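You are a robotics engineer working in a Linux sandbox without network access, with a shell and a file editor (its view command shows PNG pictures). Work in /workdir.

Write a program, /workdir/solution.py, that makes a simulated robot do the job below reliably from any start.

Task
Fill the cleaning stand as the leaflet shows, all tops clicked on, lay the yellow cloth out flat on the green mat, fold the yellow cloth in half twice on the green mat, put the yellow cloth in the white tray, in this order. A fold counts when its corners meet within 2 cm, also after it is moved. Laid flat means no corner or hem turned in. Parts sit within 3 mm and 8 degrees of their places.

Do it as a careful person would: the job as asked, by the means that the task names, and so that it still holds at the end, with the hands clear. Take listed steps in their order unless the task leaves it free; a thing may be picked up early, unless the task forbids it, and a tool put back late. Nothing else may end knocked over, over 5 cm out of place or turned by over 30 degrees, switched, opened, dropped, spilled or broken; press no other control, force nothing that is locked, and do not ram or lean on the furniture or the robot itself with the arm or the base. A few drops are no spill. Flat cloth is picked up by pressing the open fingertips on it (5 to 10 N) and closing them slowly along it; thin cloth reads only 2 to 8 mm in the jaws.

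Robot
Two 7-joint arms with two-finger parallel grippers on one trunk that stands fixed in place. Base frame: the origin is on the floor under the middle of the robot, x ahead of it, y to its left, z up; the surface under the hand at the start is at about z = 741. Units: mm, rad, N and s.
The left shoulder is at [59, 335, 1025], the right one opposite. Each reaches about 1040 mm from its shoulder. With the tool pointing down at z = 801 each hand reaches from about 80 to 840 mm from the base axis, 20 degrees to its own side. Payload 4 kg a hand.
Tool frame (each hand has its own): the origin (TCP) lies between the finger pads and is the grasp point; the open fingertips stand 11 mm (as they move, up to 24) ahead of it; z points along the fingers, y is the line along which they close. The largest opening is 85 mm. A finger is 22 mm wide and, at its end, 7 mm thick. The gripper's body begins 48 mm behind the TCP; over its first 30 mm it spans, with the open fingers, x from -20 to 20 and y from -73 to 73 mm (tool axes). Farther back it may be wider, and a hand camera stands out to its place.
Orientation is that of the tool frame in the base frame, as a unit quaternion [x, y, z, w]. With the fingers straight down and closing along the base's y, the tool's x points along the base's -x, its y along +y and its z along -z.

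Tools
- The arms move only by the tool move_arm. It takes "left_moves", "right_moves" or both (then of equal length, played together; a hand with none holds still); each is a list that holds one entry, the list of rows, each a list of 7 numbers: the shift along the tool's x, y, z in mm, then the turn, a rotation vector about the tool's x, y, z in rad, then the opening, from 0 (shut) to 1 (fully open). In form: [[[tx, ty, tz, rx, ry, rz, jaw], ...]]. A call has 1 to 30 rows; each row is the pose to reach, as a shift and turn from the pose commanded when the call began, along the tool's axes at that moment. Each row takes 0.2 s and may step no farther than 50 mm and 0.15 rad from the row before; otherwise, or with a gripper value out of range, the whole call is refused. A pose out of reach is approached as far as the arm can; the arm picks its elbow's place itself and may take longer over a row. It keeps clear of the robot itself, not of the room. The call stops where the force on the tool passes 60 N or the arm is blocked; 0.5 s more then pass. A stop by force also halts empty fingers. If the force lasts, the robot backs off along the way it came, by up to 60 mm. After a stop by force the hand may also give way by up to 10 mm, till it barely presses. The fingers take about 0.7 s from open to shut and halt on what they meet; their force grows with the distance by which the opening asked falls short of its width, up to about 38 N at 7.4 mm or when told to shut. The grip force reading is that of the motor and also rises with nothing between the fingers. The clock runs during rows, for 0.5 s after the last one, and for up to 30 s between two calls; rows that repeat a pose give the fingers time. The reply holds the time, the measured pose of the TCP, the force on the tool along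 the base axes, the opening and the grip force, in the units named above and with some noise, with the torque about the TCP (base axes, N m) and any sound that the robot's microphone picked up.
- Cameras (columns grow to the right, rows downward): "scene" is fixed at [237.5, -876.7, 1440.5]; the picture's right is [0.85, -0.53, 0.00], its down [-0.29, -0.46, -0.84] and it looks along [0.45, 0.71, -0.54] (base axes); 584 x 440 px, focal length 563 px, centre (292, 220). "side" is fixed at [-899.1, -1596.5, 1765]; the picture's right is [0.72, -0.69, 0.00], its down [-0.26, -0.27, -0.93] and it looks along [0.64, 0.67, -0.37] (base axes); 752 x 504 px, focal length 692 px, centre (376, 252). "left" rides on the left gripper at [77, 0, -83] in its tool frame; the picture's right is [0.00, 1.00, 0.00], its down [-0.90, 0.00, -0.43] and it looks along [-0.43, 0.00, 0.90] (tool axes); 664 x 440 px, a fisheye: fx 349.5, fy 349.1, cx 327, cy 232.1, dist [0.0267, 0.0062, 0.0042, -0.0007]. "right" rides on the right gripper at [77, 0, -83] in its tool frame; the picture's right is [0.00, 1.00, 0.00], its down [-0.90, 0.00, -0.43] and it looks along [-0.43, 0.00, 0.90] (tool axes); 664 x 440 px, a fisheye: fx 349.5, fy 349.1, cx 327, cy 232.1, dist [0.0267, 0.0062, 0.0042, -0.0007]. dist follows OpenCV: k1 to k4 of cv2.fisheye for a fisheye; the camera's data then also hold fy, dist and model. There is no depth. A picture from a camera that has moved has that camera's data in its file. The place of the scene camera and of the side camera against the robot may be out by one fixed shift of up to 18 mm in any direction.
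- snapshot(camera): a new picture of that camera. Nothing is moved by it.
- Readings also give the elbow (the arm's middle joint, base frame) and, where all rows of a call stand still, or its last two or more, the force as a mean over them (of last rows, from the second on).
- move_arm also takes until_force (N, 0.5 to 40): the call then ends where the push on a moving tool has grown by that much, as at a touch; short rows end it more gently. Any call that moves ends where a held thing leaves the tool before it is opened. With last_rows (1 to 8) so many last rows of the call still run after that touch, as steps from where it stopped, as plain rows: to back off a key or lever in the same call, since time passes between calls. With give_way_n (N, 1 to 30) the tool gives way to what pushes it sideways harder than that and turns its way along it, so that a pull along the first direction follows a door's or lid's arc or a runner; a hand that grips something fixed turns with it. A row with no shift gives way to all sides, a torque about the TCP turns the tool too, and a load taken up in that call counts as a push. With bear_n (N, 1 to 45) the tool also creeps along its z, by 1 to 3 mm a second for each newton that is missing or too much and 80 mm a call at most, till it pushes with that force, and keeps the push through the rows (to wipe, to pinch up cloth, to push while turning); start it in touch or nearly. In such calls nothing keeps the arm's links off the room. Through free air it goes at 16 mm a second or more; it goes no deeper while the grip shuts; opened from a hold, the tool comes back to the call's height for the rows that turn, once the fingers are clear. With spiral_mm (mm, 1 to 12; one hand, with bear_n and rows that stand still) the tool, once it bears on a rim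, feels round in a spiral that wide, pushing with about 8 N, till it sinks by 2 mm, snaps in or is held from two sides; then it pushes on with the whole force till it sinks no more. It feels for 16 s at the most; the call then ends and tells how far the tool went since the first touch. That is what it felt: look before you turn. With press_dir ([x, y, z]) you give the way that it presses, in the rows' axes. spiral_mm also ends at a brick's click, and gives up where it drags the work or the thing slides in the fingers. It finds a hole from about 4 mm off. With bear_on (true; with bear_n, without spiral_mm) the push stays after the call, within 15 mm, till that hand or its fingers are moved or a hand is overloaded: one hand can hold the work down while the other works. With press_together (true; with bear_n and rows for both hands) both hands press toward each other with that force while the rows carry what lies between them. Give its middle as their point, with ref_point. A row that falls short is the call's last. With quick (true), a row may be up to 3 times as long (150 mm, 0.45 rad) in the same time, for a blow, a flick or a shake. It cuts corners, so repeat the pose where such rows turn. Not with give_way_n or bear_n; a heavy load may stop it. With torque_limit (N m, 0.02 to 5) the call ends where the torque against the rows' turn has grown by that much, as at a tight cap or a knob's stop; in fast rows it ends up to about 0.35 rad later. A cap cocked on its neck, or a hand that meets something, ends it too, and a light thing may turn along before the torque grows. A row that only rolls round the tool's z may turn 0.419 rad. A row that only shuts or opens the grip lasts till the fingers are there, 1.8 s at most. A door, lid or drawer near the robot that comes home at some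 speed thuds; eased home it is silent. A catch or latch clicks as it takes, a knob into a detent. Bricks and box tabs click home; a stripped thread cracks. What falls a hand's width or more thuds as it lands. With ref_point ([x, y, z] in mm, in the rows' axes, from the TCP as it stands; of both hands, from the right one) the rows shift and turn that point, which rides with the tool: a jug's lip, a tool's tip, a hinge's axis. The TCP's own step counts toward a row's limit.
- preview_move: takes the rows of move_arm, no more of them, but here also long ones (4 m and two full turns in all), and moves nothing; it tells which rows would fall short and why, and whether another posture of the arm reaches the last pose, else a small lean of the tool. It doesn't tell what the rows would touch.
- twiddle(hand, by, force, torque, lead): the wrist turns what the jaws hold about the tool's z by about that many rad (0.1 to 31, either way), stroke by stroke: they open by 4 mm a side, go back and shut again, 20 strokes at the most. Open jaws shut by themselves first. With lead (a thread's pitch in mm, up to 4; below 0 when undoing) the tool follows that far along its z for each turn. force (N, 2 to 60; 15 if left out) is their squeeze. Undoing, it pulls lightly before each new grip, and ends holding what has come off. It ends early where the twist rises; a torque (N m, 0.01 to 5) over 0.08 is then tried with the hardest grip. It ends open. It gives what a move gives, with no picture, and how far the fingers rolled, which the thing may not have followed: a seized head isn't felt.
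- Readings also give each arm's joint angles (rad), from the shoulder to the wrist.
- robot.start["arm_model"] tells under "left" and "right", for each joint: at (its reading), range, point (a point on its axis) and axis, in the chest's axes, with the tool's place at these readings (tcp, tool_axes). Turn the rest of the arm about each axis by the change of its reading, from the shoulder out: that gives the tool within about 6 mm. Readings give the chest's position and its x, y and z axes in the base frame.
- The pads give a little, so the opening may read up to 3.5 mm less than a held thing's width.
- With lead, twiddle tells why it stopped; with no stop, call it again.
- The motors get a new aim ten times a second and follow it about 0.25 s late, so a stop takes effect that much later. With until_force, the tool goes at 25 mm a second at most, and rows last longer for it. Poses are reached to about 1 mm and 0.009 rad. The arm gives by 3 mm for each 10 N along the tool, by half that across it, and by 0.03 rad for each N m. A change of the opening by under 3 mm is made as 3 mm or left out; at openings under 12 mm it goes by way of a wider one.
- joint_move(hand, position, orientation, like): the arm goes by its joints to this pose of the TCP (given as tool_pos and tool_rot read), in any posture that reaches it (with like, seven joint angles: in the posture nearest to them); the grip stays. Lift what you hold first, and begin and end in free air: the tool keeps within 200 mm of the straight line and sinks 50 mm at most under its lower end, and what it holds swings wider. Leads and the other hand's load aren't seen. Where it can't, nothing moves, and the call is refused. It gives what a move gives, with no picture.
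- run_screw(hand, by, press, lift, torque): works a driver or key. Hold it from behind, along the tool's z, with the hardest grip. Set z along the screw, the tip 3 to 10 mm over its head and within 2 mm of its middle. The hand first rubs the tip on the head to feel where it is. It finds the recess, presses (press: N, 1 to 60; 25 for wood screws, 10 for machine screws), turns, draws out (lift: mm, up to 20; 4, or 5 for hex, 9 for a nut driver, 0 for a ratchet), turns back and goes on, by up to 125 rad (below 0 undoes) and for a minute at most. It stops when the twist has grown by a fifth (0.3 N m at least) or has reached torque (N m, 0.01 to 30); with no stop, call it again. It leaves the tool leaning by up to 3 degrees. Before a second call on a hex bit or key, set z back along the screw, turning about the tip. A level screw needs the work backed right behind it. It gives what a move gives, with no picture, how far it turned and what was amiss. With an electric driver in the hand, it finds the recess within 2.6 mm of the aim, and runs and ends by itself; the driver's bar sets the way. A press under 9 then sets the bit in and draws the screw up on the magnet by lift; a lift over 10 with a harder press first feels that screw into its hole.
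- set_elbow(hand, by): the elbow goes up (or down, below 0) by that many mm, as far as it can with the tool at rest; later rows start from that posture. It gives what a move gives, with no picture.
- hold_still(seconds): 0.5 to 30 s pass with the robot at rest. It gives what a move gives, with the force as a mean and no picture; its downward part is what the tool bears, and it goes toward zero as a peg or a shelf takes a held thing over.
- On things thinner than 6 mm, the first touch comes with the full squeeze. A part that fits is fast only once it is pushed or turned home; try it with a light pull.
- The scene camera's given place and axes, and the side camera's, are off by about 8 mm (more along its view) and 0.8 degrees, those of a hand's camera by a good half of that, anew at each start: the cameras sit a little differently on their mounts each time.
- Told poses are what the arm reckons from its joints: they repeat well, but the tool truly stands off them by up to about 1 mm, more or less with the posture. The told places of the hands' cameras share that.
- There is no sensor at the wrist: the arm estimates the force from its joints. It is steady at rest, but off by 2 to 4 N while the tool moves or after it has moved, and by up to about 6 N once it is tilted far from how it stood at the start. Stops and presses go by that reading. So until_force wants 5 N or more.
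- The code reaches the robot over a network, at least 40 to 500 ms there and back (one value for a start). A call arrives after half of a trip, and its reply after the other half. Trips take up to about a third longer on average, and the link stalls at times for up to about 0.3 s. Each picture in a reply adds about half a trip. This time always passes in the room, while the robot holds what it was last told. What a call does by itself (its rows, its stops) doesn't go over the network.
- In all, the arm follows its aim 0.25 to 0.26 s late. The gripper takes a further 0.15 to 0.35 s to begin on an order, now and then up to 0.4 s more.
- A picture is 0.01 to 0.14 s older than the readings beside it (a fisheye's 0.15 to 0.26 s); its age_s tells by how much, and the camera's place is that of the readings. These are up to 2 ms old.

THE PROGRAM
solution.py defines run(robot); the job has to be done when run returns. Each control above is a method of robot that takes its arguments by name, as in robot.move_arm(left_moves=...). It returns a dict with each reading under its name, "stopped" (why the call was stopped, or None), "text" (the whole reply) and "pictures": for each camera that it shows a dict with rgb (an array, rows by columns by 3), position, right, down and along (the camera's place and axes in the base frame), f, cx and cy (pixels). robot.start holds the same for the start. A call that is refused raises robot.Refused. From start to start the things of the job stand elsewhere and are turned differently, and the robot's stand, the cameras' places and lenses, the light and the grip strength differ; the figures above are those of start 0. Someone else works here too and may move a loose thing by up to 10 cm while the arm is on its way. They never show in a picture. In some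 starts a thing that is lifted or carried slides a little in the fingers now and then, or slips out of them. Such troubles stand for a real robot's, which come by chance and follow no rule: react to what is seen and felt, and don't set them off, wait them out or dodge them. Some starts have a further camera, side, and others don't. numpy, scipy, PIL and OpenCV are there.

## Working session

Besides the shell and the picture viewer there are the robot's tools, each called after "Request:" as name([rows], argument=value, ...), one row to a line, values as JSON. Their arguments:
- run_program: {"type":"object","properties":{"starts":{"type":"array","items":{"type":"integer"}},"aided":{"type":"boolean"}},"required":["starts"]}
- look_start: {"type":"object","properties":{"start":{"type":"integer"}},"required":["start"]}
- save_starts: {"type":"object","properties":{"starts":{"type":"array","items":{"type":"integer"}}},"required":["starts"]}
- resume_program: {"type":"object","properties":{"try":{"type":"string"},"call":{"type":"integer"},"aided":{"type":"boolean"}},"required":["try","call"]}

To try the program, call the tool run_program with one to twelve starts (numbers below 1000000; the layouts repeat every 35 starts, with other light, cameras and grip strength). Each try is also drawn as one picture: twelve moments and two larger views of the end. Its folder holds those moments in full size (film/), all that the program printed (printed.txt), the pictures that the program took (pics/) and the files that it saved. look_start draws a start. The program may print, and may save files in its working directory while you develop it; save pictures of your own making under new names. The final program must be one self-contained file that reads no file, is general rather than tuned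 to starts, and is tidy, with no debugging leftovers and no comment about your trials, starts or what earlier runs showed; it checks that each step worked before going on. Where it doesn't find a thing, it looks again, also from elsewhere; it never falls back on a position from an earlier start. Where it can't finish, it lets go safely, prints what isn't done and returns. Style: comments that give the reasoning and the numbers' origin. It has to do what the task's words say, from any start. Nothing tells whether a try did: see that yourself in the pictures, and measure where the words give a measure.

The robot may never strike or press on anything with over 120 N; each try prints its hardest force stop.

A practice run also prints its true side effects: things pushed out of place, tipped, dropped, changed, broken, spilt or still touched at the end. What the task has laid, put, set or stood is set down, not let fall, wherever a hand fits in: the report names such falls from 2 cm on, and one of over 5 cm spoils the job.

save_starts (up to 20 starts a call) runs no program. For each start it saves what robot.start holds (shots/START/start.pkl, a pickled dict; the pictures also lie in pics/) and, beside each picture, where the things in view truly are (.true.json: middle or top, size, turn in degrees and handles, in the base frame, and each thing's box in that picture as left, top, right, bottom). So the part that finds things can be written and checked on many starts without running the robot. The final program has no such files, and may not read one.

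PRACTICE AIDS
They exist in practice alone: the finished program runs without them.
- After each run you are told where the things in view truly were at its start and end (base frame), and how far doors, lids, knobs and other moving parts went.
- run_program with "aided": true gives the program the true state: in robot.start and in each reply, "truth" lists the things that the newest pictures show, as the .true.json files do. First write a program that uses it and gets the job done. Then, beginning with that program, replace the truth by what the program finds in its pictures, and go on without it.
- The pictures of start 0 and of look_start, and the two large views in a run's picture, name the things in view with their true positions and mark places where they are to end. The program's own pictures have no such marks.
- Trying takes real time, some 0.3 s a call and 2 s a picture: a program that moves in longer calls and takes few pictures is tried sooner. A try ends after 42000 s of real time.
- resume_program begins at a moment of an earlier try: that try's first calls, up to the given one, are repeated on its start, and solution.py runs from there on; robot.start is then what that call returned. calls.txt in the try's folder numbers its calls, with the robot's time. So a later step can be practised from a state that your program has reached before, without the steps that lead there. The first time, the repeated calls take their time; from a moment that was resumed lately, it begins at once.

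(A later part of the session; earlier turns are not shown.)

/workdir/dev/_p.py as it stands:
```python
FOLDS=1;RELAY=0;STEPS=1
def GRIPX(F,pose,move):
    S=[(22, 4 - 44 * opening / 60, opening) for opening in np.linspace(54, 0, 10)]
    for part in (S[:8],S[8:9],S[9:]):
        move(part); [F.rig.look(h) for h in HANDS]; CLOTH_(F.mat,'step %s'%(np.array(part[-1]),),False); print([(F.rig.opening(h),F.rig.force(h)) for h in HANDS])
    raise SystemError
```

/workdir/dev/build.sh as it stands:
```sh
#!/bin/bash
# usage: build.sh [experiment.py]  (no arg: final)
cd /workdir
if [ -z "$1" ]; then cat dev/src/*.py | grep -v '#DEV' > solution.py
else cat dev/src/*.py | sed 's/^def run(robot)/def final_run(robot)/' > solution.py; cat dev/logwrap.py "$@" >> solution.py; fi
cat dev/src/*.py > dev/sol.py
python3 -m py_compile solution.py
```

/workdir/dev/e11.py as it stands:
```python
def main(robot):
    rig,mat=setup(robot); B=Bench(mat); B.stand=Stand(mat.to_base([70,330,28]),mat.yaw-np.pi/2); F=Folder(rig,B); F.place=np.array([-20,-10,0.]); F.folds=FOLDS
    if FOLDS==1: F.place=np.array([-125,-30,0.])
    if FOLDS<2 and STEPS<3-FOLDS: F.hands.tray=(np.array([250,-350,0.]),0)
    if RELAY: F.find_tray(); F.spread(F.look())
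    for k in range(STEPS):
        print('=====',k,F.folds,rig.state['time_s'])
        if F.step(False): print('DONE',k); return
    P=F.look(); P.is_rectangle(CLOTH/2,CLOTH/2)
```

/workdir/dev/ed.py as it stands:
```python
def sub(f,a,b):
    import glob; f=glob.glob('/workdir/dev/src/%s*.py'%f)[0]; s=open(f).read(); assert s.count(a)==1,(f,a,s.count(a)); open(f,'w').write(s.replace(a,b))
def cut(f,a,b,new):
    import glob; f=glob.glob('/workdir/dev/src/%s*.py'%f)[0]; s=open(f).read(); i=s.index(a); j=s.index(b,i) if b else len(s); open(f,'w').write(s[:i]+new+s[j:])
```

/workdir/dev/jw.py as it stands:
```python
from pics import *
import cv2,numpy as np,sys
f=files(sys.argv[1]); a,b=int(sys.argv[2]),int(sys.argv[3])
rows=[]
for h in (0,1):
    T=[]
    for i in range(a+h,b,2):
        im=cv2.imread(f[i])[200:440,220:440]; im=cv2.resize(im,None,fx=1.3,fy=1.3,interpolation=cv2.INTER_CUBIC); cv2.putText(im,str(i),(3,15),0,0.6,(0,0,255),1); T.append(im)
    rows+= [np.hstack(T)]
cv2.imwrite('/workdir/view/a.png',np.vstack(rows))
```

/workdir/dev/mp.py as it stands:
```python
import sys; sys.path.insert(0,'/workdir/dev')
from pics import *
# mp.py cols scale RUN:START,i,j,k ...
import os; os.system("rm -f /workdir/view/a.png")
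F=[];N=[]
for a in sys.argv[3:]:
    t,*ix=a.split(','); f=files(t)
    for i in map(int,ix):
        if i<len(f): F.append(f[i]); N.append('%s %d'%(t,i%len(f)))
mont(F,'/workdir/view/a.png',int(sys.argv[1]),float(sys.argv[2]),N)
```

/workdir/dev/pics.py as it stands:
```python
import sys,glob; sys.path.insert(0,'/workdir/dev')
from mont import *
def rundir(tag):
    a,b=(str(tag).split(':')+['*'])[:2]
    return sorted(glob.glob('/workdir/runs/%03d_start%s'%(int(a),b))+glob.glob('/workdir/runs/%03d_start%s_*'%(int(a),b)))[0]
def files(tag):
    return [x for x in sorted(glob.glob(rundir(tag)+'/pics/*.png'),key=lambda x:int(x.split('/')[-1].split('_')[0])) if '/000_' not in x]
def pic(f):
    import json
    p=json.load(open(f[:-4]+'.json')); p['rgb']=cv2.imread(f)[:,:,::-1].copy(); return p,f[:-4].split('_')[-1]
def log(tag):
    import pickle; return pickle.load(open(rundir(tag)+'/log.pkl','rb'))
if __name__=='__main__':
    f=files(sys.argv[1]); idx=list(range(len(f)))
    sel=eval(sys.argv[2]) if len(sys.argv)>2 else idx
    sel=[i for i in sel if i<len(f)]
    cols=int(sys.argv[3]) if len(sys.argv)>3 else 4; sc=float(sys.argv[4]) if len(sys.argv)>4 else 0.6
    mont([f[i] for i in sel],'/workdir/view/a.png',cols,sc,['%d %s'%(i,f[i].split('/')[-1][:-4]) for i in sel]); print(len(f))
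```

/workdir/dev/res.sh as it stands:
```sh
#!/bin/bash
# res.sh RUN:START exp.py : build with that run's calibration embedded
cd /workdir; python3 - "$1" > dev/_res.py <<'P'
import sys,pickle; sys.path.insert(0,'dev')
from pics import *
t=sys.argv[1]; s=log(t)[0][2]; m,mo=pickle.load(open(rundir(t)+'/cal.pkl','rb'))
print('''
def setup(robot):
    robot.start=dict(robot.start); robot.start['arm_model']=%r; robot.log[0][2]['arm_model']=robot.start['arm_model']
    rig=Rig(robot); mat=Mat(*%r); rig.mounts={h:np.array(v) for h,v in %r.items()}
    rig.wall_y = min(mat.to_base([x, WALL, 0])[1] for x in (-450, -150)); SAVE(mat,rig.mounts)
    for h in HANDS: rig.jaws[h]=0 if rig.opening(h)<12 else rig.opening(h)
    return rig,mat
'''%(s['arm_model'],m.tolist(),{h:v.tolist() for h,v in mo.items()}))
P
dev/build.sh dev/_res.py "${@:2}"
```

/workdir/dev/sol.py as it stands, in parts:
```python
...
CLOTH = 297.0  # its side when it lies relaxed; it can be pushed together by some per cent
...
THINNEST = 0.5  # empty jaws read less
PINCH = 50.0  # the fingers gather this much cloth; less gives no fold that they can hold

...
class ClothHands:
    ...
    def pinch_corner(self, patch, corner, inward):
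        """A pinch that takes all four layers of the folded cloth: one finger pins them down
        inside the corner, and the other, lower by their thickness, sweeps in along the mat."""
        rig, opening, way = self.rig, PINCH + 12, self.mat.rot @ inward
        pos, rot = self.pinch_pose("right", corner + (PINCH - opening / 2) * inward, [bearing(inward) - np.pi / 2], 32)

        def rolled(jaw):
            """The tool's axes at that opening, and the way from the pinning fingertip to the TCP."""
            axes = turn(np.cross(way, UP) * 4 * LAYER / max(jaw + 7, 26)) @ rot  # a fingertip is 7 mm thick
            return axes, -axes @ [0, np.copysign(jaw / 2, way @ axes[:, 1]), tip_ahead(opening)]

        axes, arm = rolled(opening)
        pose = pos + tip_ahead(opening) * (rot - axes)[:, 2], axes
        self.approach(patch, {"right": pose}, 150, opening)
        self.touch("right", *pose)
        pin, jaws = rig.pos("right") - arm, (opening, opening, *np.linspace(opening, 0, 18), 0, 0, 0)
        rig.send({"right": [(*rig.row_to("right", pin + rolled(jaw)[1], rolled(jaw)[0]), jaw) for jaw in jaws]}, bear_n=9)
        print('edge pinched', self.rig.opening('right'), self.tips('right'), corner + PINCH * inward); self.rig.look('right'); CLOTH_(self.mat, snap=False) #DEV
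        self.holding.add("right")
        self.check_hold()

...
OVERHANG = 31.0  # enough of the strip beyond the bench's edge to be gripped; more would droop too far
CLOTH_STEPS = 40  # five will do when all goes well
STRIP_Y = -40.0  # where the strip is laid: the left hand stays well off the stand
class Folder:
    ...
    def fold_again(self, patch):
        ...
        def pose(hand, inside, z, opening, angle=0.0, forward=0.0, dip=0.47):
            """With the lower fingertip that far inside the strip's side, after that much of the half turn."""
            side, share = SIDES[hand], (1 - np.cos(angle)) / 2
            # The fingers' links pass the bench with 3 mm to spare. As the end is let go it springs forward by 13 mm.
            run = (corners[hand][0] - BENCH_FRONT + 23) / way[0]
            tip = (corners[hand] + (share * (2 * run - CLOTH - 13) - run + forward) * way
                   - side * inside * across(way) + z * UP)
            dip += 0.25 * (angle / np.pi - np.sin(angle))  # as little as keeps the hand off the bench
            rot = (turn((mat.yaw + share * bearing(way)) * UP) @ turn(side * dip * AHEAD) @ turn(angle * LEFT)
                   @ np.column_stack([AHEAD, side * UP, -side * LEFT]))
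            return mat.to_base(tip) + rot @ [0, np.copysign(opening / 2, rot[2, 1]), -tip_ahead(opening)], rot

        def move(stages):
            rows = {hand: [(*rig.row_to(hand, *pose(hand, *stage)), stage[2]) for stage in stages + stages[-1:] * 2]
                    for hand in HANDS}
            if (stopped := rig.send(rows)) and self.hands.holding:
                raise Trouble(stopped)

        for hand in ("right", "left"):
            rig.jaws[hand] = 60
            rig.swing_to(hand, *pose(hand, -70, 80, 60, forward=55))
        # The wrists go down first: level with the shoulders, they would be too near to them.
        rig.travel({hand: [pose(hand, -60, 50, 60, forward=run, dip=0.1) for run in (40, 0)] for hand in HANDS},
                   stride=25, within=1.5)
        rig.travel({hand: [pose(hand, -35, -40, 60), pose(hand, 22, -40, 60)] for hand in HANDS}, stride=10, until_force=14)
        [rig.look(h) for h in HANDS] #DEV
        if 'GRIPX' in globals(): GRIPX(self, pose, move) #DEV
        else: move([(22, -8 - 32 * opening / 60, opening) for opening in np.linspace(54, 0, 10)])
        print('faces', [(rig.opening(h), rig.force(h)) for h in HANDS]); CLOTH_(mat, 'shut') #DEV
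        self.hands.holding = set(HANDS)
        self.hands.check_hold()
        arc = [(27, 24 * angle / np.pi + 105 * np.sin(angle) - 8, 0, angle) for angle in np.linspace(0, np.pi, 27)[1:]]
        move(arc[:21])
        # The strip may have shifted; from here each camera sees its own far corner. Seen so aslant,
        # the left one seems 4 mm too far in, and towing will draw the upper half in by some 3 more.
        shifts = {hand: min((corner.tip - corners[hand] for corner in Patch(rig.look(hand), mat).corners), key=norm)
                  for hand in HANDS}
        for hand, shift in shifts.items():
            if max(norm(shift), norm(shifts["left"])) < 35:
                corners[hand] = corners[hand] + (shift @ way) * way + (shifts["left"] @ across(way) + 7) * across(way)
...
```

Request:
resume_program(try="054_start1", call=483, aided=true)

```text
start 1: the program ran to its end; ended at 1186 s after 22 calls; force stops 0; side effects: cl cloth is still touched; picture: runs/056_start1/film.png
truly, at the start (base frame, mm): screen spray bottle middle [509.0, 422.0, 779.0], turned -73.0 degrees; dust blower bulb middle [516.0, 265.0, 776.0], turned -130.0 degrees; glue remover bottle middle [427.0, 496.0, 769.0], turned 167.0 degrees; swab tube middle [544.0, 377.0, 772.0], turned -44.0 degrees; lens brush middle [588.0, 294.0, 770.0], turned -103.0 degrees; spray cap middle [601.0, 369.0, 748.0], turned -54.0 degrees; blower nozzle middle [567.0, 494.0, 743.0], turned -120.0 degrees; dropper cap middle [430.0, 265.0, 744.0], turned -1.0 degrees; swab cap middle [408.0, 319.0, 744.0], turned 169.0 degrees; yellow cloth middle [592.0, -299.0, 753.0], its own corners [[651.0, -238.0, 746.0], [662.0, -316.0, 737.0], [543.0, -359.0, 736.0], [497.0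, -226.0, 736.0]], 28% lying open; green mat top [636.0, 48.0, 737.0], turned -83.0 degrees; tray top [946.0, -234.0, 739.0], turned -58.0 degrees; cleaning stand middle [668.0, 384.0, 750.0], turned -83.0 degrees; leaflet middle [935.0, 308.0, 868.0], turned -81.0 degrees
truly, at the end (base frame, mm): screen spray bottle middle [658.0, 460.0, 787.0], turned -71.0 degrees; dust blower bulb middle [665.0, 406.0, 784.0], turned -138.0 degrees; glue remover bottle middle [670.0, 360.0, 777.0], turned 168.0 degrees; swab tube middle [675.0, 325.0, 780.0], turned -45.0 degrees; lens brush middle [678.0, 295.0, 778.0], turned -103.0 degrees; spray cap middle [658.0, 460.0, 822.0], turned -131.0 degrees; blower nozzle middle [665.0, 406.0, 837.0], turned -98.0 degrees; dropper cap middle [670.0, 360.0, 806.0], turned 81.0 degrees; swab cap middle [675.0, 325.0, 812.0], turned 171.0 degrees; yellow cloth middle [515.0, 7.0, 739.0], its own corners [[653.0, 94.0, 740.0], [362.0, 55.0, 750.0], [362.0, 51.0, 747.0], [652.0, 93.0, 738.0]], 49% lying open; green mat top [636.0, 48.0, 737.0], turned -83.0 degrees; tray top [946.0, -234.0, 739.0], turned -58.0 degrees; cleaning stand middle [668.0, 383.0, 750.0], turned -83.0 degrees
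                    ~~~~~^^^^^^^^^^^^^^^^^^
  File "solution.py", line 2385, in GRIPX
    raise SystemError
SystemError

real 44 s;
```

```bash
cd /workdir; grep -E 'step|\[\(' runs/056_start1/debug.txt | cut -c1-200; cd dev; python3 jw.py 56:1 4 10
```

```text
[16|p5] CLOTH step [22.  -4.8 12. ] [[21, 43, 3], [-272, 38, 8], [-273, 34, 3], [20, 43, 1]] 0.49 t 1179.8
[16|p5] [(11.9, array([ 0.9,  1.6, -0.7])), (11.9, array([-0.5,  2.3,  1.1]))]
[19|p7] CLOTH step [22.  -0.4  6. ] [[21, 43, 3], [-271, 37, 13], [-272, 34, 8], [20, 43, 1]] 0.49 t 1182.1
[19|p7] [(5.9, array([ 0.9,  1.9, -0.3])), (5.9, array([-0.8,  2.7,  0.9]))]
[22|p9] CLOTH step [22.  4.  0.] [[21, 43, 3], [-272, 37, 13], [-273, 33, 10], [20, 43, 1]] 0.49 t 1184.5
[22|p9] [(2.3, array([0.1, 1. , 1.3])), (2.3, array([0.1, 2.7, 0.8]))]
    if F.step(False): print('DONE',k); return
  File "solution.py", line 2245, in step
```

View /workdir/view/a.png

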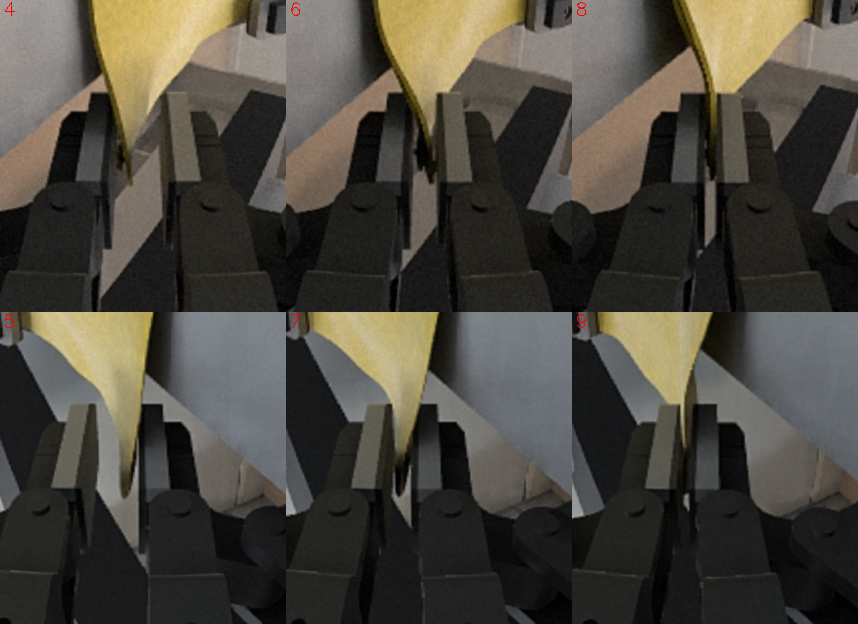

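```bash
cd /workdir && python3 - <<'E'
import sys; sys.path.insert(0,'dev')
from ed import *
sub('80',"""        if 'GRIPX' in globals(): GRIPX(self, pose, move) #DEV
        else: move([(22, -8 - 32 * opening / 60, opening) for opening in np.linspace(54, 0, 10)])
""","""        # The lower fingers lift the end off the bench; pressed down past its edge, it would buckle.
        move([(22, 5 - 45 * opening / 60, opening) for opening in np.linspace(54, 0, 10)])
""")
sub('80',"24 * angle / np.pi + 105 * np.sin(angle) - 8","5 + 11 * angle / np.pi + 100 * np.sin(angle)")
E
echo 'FOLDS=1;RELAY=0;STEPS=1' > dev/_p.py; dev/res.sh 54:1 dev/_p.py dev/e11.py
```

```text
(no output)
```

Request:
resume_program(try="054_start1", call=483, aided=true)

```text
start 1: the program ran to its end; ended at 1219 s after 30 calls; force stops 0; side effects: none; picture: runs/057_start1/film.png
truly, at the start (base frame, mm): screen spray bottle middle [509.0, 422.0, 779.0], turned -73.0 degrees; dust blower bulb middle [516.0, 265.0, 776.0], turned -130.0 degrees; glue remover bottle middle [427.0, 496.0, 769.0], turned 167.0 degrees; swab tube middle [544.0, 377.0, 772.0], turned -44.0 degrees; lens brush middle [588.0, 294.0, 770.0], turned -103.0 degrees; spray cap middle [601.0, 369.0, 748.0], turned -54.0 degrees; blower nozzle middle [567.0, 494.0, 743.0], turned -120.0 degrees; dropper cap middle [430.0, 265.0, 744.0], turned -1.0 degrees; swab cap middle [408.0, 319.0, 744.0], turned 169.0 degrees; yellow cloth middle [592.0, -299.0, 753.0], its own corners [[651.0, -238.0, 746.0], [662.0, -316.0, 737.0], [543.0, -359.0, 736.0], [497.0, -226.0, 736.0]], 28% lying open; green mat top [636.0, 48.0, 737.0], turned -83.0 degrees; tray top [946.0, -234.0, 739.0], turned -58.0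 degrees; cleaning stand middle [668.0, 384.0, 750.0], turned -83.0 degrees; leaflet middle [935.0, 308.0, 868.0], turned -81.0 degrees
truly, at the end (base frame, mm): screen spray bottle middle [658.0, 460.0, 787.0], turned -71.0 degrees; dust blower bulb middle [665.0, 406.0, 784.0], turned -138.0 degrees; glue remover bottle middle [670.0, 360.0, 777.0], turned 168.0 degrees; swab tube middle [675.0, 325.0, 780.0], turned -45.0 degrees; lens brush middle [678.0, 295.0, 778.0], turned -103.0 degrees; spray cap middle [658.0, 460.0, 822.0], turned -131.0 degrees; blower nozzle middle [665.0, 406.0, 837.0], turned -98.0 degrees; dropper cap middle [670.0, 360.0, 806.0], turned 81.0 degrees; swab cap middle [675.0, 325.0, 812.0], turned 171.0 degrees; yellow cloth middle [596.0, 18.0, 743.0], its own corners [[649.0, 94.0, 739.0], [639.0, 93.0, 742.0], [648.0, 88.0, 743.0], [652.0, 93.0, 738.0]], 24% lying open; green mat top [636.0, 48.0, 737.0], turned -83.0 degrees; tray top [946.0, -234.0, 739.0], turned -58.0 degrees
real 98 s; rectangle? [-10.71   6.44] 0.9758972717313071 720
```

```bash
cd /workdir; cat runs/057_start1/debug.txt | cut -c1-200; cd dev; python3 mp.py 3 0.8 57:1,5,6,7,8,9,10
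```

```text
[0|p0] true mat {'name': 'green mat', 'top': [636.0, 48.0, 737.0], 'size': [392.0, 392.0], 'yaw': -83.0}
[0|p0] ===== 0 1 1144.6
[5|p1] patch True 0.48 box [290. 150.] [147. 285. 149. 277.] [1.2 0.6 0.4 0.3]
[5|p1] CLOTH  [[21, 43, 3], [-268, 39, -16], [-264, 34, -22], [20, 43, 1]] 0.48 t 1149.3
[5|p1] overhangs [np.float64(29.0), np.float64(31.677546166049677)]
[5|p1] rectangle? [-3.09  1.12] 0.976690222925236 0
[14|p3] faces [(2.3, array([ 1.1, -0.5, -0.8])), (2.3, array([-0.8,  3.3,  1.1]))]
[15|p4] CLOTH shut [[21, 43, 3], [-274, 36, 13], [-273, 32, 10], [20, 43, 1]] 0.49 t 1180.2
[18|p6] shifts {'left': array([-1.1 , -2.96,  0.  ]), 'right': array([-1.78,  3.06,  0.  ])}
[19|p6] flipped [(2.3, array([0.6, 2.1, 1.5])), (2.3, array([0.3, 0.1, 0.7]))]
[20|p7] CLOTH flipped [[18, 44, 2], [3, 34, 28], [9, 30, 25], [20, 42, 1]] 0.23 t 1189.8
[23|p9] CLOTH opened [[17, 44, 2], [7, 34, 28], [14, 25, 28], [20, 42, 1]] 0.24 t 1192.6
[30|p10] patch True 0.24 box [138. 155.] [155. 133. 148. 137.] [0.6 0.3 0.3 0.6]
[30|p10] CLOTH  [[17, 44, 2], [7, 44, 5], [15, 38, 6], [20, 43, 1]] 0.24 t 1218.7
[30|p10] rectangle? [-10.71   6.44] 0.9758972717313071 720
```

View /workdir/view/a.png

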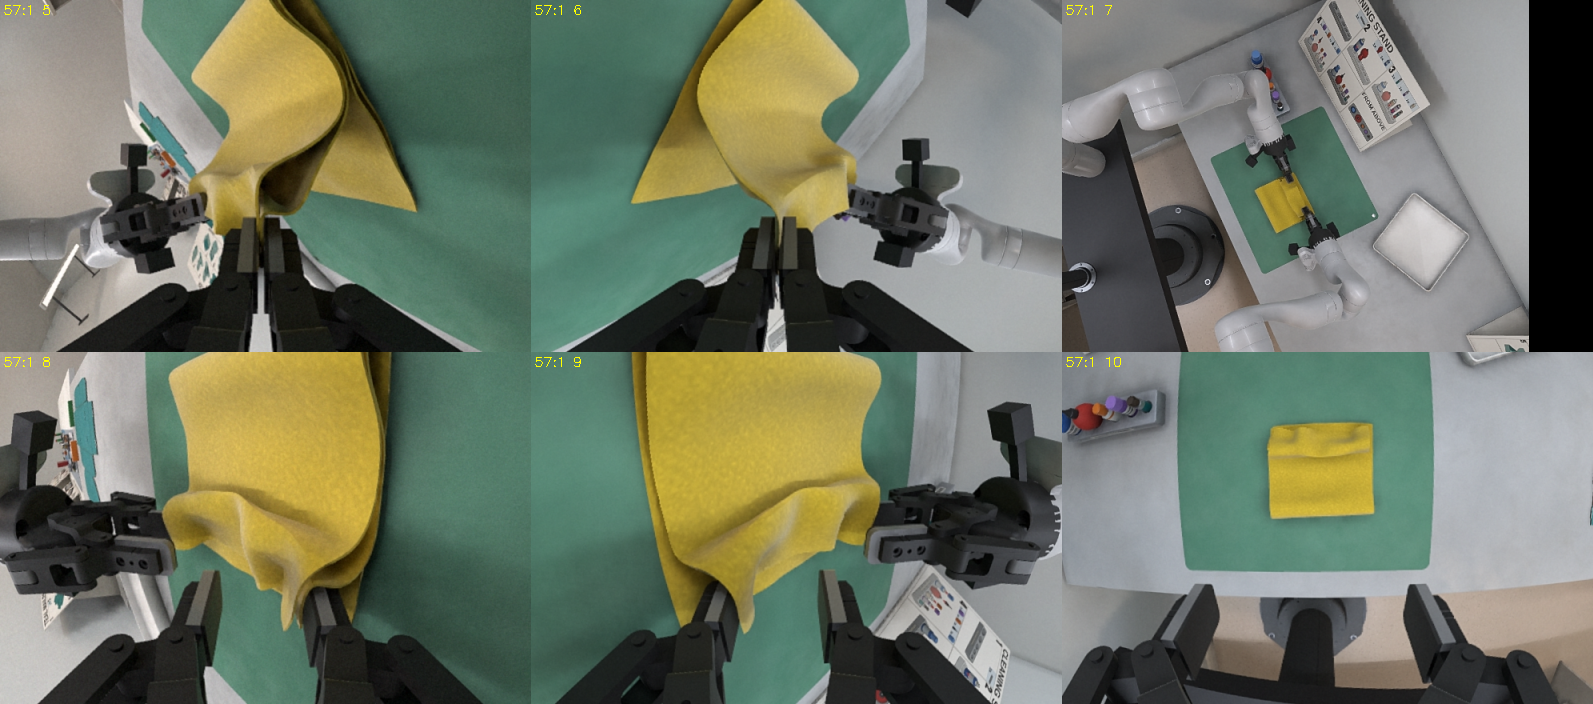

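```bash
cd /workdir && python3 - <<'E'
import sys; sys.path.insert(0,'dev')
from ed import *
sub('80',"for opening in np.linspace(54, 0, 10)])","for opening in np.linspace(54, TWO_LAYERS, 10)])")
sub('80',"100 * np.sin(angle), 0, angle)","100 * np.sin(angle), TWO_LAYERS, angle)")
sub('80',"CLOTH_STEPS = 40","TWO_LAYERS = 4.0  # an opening that holds them, but does not crush them till they pucker\nCLOTH_STEPS = 40")
E
echo 'FOLDS=1;RELAY=0;STEPS=1;TWO_LAYERS=4.0' > dev/_p.py; dev/res.sh 54:1 dev/_p.py dev/e11.py
```

```text
(no output)
```

Request:
resume_program(try="054_start1", call=483, aided=true)

```text
start 1: the program ran to its end; ended at 1219 s after 30 calls; force stops 0; side effects: none; picture: runs/058_start1/film.png
truly, at the start (base frame, mm): screen spray bottle middle [509.0, 422.0, 779.0], turned -73.0 degrees; dust blower bulb middle [516.0, 265.0, 776.0], turned -130.0 degrees; glue remover bottle middle [427.0, 496.0, 769.0], turned 167.0 degrees; swab tube middle [544.0, 377.0, 772.0], turned -44.0 degrees; lens brush middle [588.0, 294.0, 770.0], turned -103.0 degrees; spray cap middle [601.0, 369.0, 748.0], turned -54.0 degrees; blower nozzle middle [567.0, 494.0, 743.0], turned -120.0 degrees; dropper cap middle [430.0, 265.0, 744.0], turned -1.0 degrees; swab cap middle [408.0, 319.0, 744.0], turned 169.0 degrees; yellow cloth middle [592.0, -299.0, 753.0], its own corners [[651.0, -238.0, 746.0], [662.0, -316.0, 737.0], [543.0, -359.0, 736.0], [497.0, -226.0, 736.0]], 28% lying open; green mat top [636.0, 48.0, 737.0], turned -83.0 degrees; tray top [946.0, -234.0, 739.0], turned -58.0 degrees; cleaning stand middle [668.0, 384.0, 750.0], turned -83.0 degrees; leaflet middle [935.0, 308.0, 868.0], turned -81.0 degrees
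truly, at the end (base frame, mm): screen spray bottle middle [658.0, 460.0, 787.0], turned -71.0 degrees; dust blower bulb middle [665.0, 406.0, 784.0], turned -138.0 degrees; glue remover bottle middle [670.0, 360.0, 777.0], turned 168.0 degrees; swab tube middle [675.0, 325.0, 780.0], turned -45.0 degrees; lens brush middle [678.0, 295.0, 778.0], turned -103.0 degrees; spray cap middle [658.0, 460.0, 822.0], turned -131.0 degrees; blower nozzle middle [665.0, 406.0, 837.0], turned -98.0 degrees; dropper cap middle [670.0, 360.0, 806.0], turned 81.0 degrees; swab cap middle [675.0, 325.0, 812.0], turned 171.0 degrees; yellow cloth middle [587.0, 17.0, 741.0], its own corners [[653.0, 94.0, 740.0], [639.0, 94.0, 742.0], [642.0, 90.0, 744.0], [652.0, 93.0, 738.0]], 26% lying open; green mat top [636.0, 48.0, 737.0], turned -83.0 degrees; tray top [946.0, -234.0, 739.0], turned -58.0 degrees
real 85 s; rectangle? [1.25 5.54] 0.9850504502110222 0
```

```bash
cd /workdir; tail -n +7 runs/058_start1/debug.txt | cut -c1-200; cd dev; python3 mp.py 3 0.7 58:1,5,6,7,8,9,10
```

```text
[14|p3] faces [(3.6, array([ 1.1,  1.2, -1. ])), (3.6, array([-1.2,  1.5,  1.3]))]
[15|p4] CLOTH shut [[21, 43, 3], [-273, 36, 13], [-272, 32, 9], [20, 43, 1]] 0.49 t 1180.7
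[18|p6] shifts {'left': array([-0.91, -2.65,  0.  ]), 'right': array([-1.19,  3.58,  0.  ])}
[19|p6] flipped [(3.6, array([0.3, 2.2, 0.8])), (3.3, array([-1.1,  1.4,  1.2]))]
[20|p7] CLOTH flipped [[21, 43, 3], [1, 35, 30], [9, 30, 27], [20, 43, 1]] 0.25 t 1190.0
[23|p9] CLOTH opened [[21, 43, 3], [1, 34, 32], [5, 23, 37], [20, 43, 1]] 0.25 t 1192.9
[30|p10] patch True 0.26 box [150. 154.] [155. 149. 149. 148.] [0.5 0.5 0.4 0.6]
[30|p10] CLOTH  [[21, 43, 3], [7, 45, 5], [10, 41, 7], [20, 43, 1]] 0.26 t 1218.5
[30|p10] rectangle? [1.25 5.54] 0.9850504502110222 0
```

View /workdir/view/a.png

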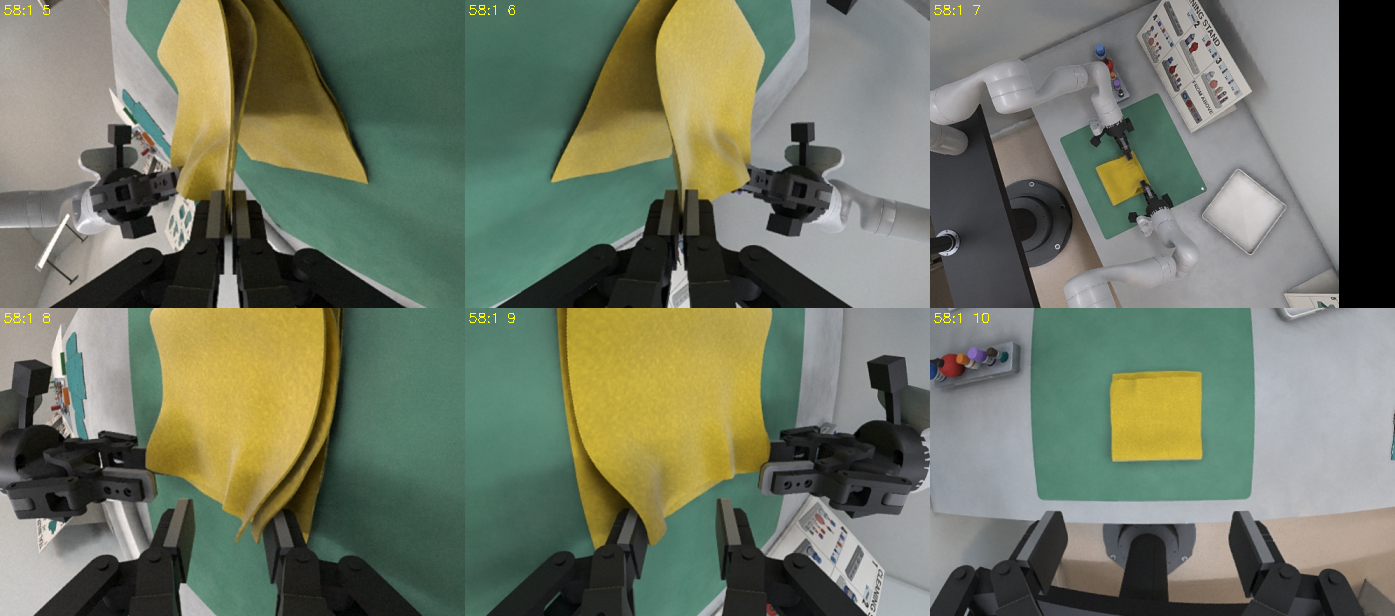

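```bash
cd /workdir && python3 - <<'E'
import sys; sys.path.insert(0,'dev')
from ed import *
sub('80',"(2 * run - CLOTH - 13)","(2 * run - CLOTH - 2)")
sub('80'," As the end is let go it springs forward by 13 mm."," The fold's bulge takes up 2 mm.")
sub('75',"(opening, opening, *np.linspace(opening, 0, 18), 0, 0, 0)","np.pad(np.linspace(opening, EIGHT_LAYERS, 18), (2, 3), \"edge\")")
sub('75',"PINCH = 50.0","EIGHT_LAYERS = 9.0\nPINCH = 50.0")
E
echo 'FOLDS=1;RELAY=0;STEPS=3;TWO_LAYERS=5.0' > dev/_p.py; dev/res.sh 54:1 dev/_p.py dev/e11.py
```

```text
(no output)
```

Request:
resume_program(try="054_start1", call=483, aided=true)

```text
start 1: the program ran to its end; ended at 1208 s after 24 calls; force stops 0; side effects: none; picture: runs/059_start1/film.png
truly, at the start (base frame, mm): screen spray bottle middle [509.0, 422.0, 779.0], turned -73.0 degrees; dust blower bulb middle [516.0, 265.0, 776.0], turned -130.0 degrees; glue remover bottle middle [427.0, 496.0, 769.0], turned 167.0 degrees; swab tube middle [544.0, 377.0, 772.0], turned -44.0 degrees; lens brush middle [588.0, 294.0, 770.0], turned -103.0 degrees; spray cap middle [601.0, 369.0, 748.0], turned -54.0 degrees; blower nozzle middle [567.0, 494.0, 743.0], turned -120.0 degrees; dropper cap middle [430.0, 265.0, 744.0], turned -1.0 degrees; swab cap middle [408.0, 319.0, 744.0], turned 169.0 degrees; yellow cloth middle [592.0, -299.0, 753.0], its own corners [[651.0, -238.0, 746.0], [662.0, -316.0, 737.0], [543.0, -359.0, 736.0], [497.0, -226.0, 736.0]], 28% lying open; green mat top [636.0, 48.0, 737.0], turned -83.0 degrees; tray top [946.0, -234.0, 739.0], turned -58.0 degrees; cleaning stand middle [668.0, 384.0, 750.0], turned -83.0 degrees; leaflet middle [935.0, 308.0,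 868.0], turned -81.0 degrees
truly, at the end (base frame, mm): screen spray bottle middle [658.0, 460.0, 787.0], turned -71.0 degrees; dust blower bulb middle [665.0, 406.0, 784.0], turned -138.0 degrees; glue remover bottle middle [670.0, 360.0, 777.0], turned 168.0 degrees; swab tube middle [675.0, 325.0, 780.0], turned -45.0 degrees; lens brush middle [678.0, 295.0, 778.0], turned -103.0 degrees; spray cap middle [658.0, 460.0, 822.0], turned -131.0 degrees; blower nozzle middle [665.0, 406.0, 837.0], turned -98.0 degrees; dropper cap middle [670.0, 360.0, 806.0], turned 81.0 degrees; swab cap middle [675.0, 325.0, 812.0], turned 171.0 degrees; yellow cloth middle [541.0, 11.0, 741.0], its own corners [[653.0, 94.0, 740.0], [525.0, 79.0, 742.0], [512.0, 80.0, 746.0], [652.0, 93.0, 738.0]], 35% lying open; green mat top [636.0, 48.0, 737.0], turned -83.0 degrees; tray top [946.0, -234.0, 739.0], turned -58.0 degrees; cleaning stand middle [668.0, 383.0, 750.0], turned -83.0 degrees
truly, parts that move: teal mailer left inner wall turns from 90 (shut) to 0 (open) degrees: 0 at the start, 0 to 0 on the way, 0 at the end; teal mailer left wall top turns from 90 (shut) to 0 (open) degrees: 0 at the start, 0 to 0 on the way, 0 at the end; teal mailer left back ear turns from 90 (shut) to 0 (open) degrees: 0 at the start, 0 to 0 on the way, 0 at the end
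_path>.Trouble: stopped in row 14 (left hand): the held thing left the tool; the commanded pose is now the measured one

real 53 s;
```

```bash
cd /workdir; tail -n +7 runs/059_start1/debug.txt | cut -c1-200; cd dev; python3 mp.py 4 0.6 59:1,7,8,10,11,14,15,16,17,18,19,20,21
```

```text
[13|p3] rectangle? [-3.07  1.09] 0.9764593617873046 0
[22|p5] faces [(2.6, array([-0.2,  3. ,  0.2])), (5.0, array([0.7, 0.8, 1.6]))]
[23|p6] CLOTH shut [[21, 43, 3], [-272, 37, 13], [-271, 34, 9], [20, 43, 1]] 0.49 t 1204.3
[24|p6] Traceback (most recent call last):
  File "solution.py", line 2349, in run
    try: main(L)
         ~~~~^^^
  File "solution.py", line 2390, in main
    if F.step(False): print('DONE',k); return
       ~~~~~~^^^^^^^
  File "solution.py", line 2247, in step
    self.fold_again(patch)
    ~~~~~~~~~~~~~~~^^^^^^^
  File "solution.py", line 2173, in fold_again
    move(arc[:21])
    ~~~~^^^^^^^^^^
  File "solution.py", line 2157, in move
    raise Trouble(stopped)
<run_path>.Trouble: stopped in row 14 (left hand): the held thing left the tool; the commanded pose is now the measured one
Traceback (most recent call last):
  File "/workdir/dev/mp.py", line 10, in <module>
    mont(F,'/workdir/view/a.png',int(sys.argv[1]),float(sys.argv[2]),N)
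    ~~~~^^^^^^^^^^^^^^^^^^^^^^^^^^^^^^^^^^^^^^^^^^^^^^^^^^^^^^^^^^^^^^^
  File "/workdir/dev/mont.py", line 11, in mont
    h=max(i.shape[0] for i in ims); w=max(i.shape[1] for i in ims)
ValueError: max() iterable argument is empty
```

View /workdir/view/a.png

```text
The path /workdir/view/a.png does not exist. Please provide a valid path.
```

```bash
cd /workdir && echo 'FOLDS=1;RELAY=0;STEPS=3;TWO_LAYERS=3.0' > dev/_p.py; dev/res.sh 54:1 dev/_p.py dev/e11.py
```

```text
(no output)
```

Request:
resume_program(try="054_start1", call=483, aided=true)

```text
start 1: the program ran to its end; ended at 1330 s after 71 calls; force stops 0; side effects: none; picture: runs/060_start1/film.png
truly, at the start (base frame, mm): screen spray bottle middle [509.0, 422.0, 779.0], turned -73.0 degrees; dust blower bulb middle [516.0, 265.0, 776.0], turned -130.0 degrees; glue remover bottle middle [427.0, 496.0, 769.0], turned 167.0 degrees; swab tube middle [544.0, 377.0, 772.0], turned -44.0 degrees; lens brush middle [588.0, 294.0, 770.0], turned -103.0 degrees; spray cap middle [601.0, 369.0, 748.0], turned -54.0 degrees; blower nozzle middle [567.0, 494.0, 743.0], turned -120.0 degrees; dropper cap middle [430.0, 265.0, 744.0], turned -1.0 degrees; swab cap middle [408.0, 319.0, 744.0], turned 169.0 degrees; yellow cloth middle [592.0, -299.0, 753.0], its own corners [[651.0, -238.0, 746.0], [662.0, -316.0, 737.0], [543.0, -359.0, 736.0], [497.0, -226.0, 736.0]], 28% lying open; green mat top [636.0, 48.0, 737.0], turned -83.0 degrees; tray top [946.0, -234.0, 739.0], turned -58.0 degrees; cleaning stand middle [668.0, 384.0, 750.0], turned -83.0 degrees; leaflet middle [935.0, 308.0, 868.0], turned -81.0 degrees
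truly, at the end (base frame, mm): screen spray bottle middle [658.0, 460.0, 787.0], turned -71.0 degrees; dust blower bulb middle [665.0, 406.0, 784.0], turned -138.0 degrees; glue remover bottle middle [670.0, 360.0, 777.0], turned 168.0 degrees; swab tube middle [675.0, 325.0, 780.0], turned -45.0 degrees; lens brush middle [678.0, 295.0, 778.0], turned -103.0 degrees; spray cap middle [658.0, 460.0, 822.0], turned -131.0 degrees; blower nozzle middle [665.0, 406.0, 837.0], turned -98.0 degrees; dropper cap middle [670.0, 360.0, 806.0], turned 81.0 degrees; swab cap middle [675.0, 325.0, 812.0], turned 171.0 degrees; yellow cloth middle [942.0, -246.0, 743.0], its own corners [[844.0, -209.0, 742.0], [859.0, -205.0, 744.0], [862.0, -207.0, 746.0], [842.0, -213.0, 740.0]], 27% lying open; green mat top [636.0, 48.0, 737.0], turned -83.0 degrees; tray top [946.0, -234.0, 739.0], turned -58.0 degrees; white tray middle [946.0, -234.0, 748.0], turned -58.0 degrees; teal mailer left inner wall middle [644.0, -567.0, 737.0], turned to 0.0 degrees (shut 90.0, open 0.0); teal mailer left wall top middle [648.0, -604.0, 737.0], turned to 0.0 degrees (shut 90.0, open 0.0)
truly, parts that move: teal mailer left inner wall turns from 90 (shut) to 0 (open) degrees: 0 at the start, 0 to 0 on the way, 0 at the end; teal mailer left wall top turns from 90 (shut) to 0 (open) degrees: 0 at the start, 0 to 0 on the way, 0 at the end; teal mailer left back ear turns from 90 (shut) to 0 (open) degrees: 0 at the start, 0 to 0 on the way, 0 at the end; teal mailer left lid wing turns from 90 (shut) to 0 (open) degrees: 0 at the start, 0 to 0 on the way, 0 at the end
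real 221 s; DONE 2
```

```bash
cd /workdir; tail -n +7 runs/060_start1/debug.txt | cut -c1-200; cd dev; python3 mp.py 4 0.6 60:1,7,8,10,11,14,15,16,17,18,19,20,21
```

```text
[13|p3] rectangle? [-4.05  1.1 ] 0.9798531958900336 0
[22|p5] faces [(3.3, array([ 0. ,  2.9, -0.4])), (3.3, array([0.4, 0.6, 1. ]))]
[23|p6] CLOTH shut [[21, 43, 3], [-273, 35, 12], [-273, 31, 9], [20, 43, 1]] 0.49 t 1204.4
[26|p8] shifts {'left': array([ 0.24, -4.13,  0.  ]), 'right': array([-2.73,  3.28,  0.  ])}
[27|p8] flipped [(3.3, array([-2. ,  1.2,  0.5])), (3.3, array([-1. , -0.2,  2. ]))]
[28|p9] CLOTH flipped [[21, 43, 3], [15, 33, 29], [22, 28, 26], [20, 43, 1]] 0.25 t 1213.7
[31|p11] CLOTH opened [[21, 43, 3], [13, 30, 32], [18, 21, 36], [20, 43, 1]] 0.25 t 1216.5
[33|p11] ===== 1 2 1223.7
[41|p13] tray (np.float32(0.9193356), array([ 275., -315.,    0.]), np.float64(0.4346018366025528)) [ 945.32 -233.91  737.16] 31.310956269099194
[46|p14] patch True 0.25 box [147. 154.] [155. 147. 148. 146.] [0.5 0.4 0.4 0.7]
[46|p14] CLOTH  [[21, 43, 3], [21, 41, 5], [21, 37, 7], [20, 43, 1]] 0.25 t 1263.1
[46|p14] beyond [ 2.66 -2.79  0.  ]
[46|p14] rectangle? [-1.5   5.14] 0.9831653362144066 0
[50|p15] still 1.6048387096774193 372
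[52|p15] felt right [-109.84  -91.57   -3.47] pitch 0.00
[53|p15] edge pinched 7.9 [-90.41 -73.34   1.79] [-88.43 -69.75   0.  ]
[54|p16] CLOTH  [[21, 43, 3], [20, 39, 5], [20, 37, 7], [20, 43, 1]] 0.22 t 1280.1
[54|p16] tow [-133.75  -52.03  -20.1 ]
[58|p16] ===== 2 2 1297.2
[66|p18] tray (np.float32(0.9255097), array([ 275., -315.,    0.]), np.float64(0.4346018366025528)) [ 945.32 -233.91  737.16] 31.310956269099194
[71|p19] patch True 0.27 box [163. 151.] [150. 153. 139. 164.] [0.4 0.6 0.7 1.2]
[71|p19] CLOTH  [[177, -279, 5], [192, -277, 7], [195, -279, 9], [175, -283, 3]] 0.27 t 1329.1
[71|p19] rectangle? [14.86  2.28] 0.9567427999929717 0
[71|p19] in tray -12.13578683068421
[71|p19] DONE 2
```

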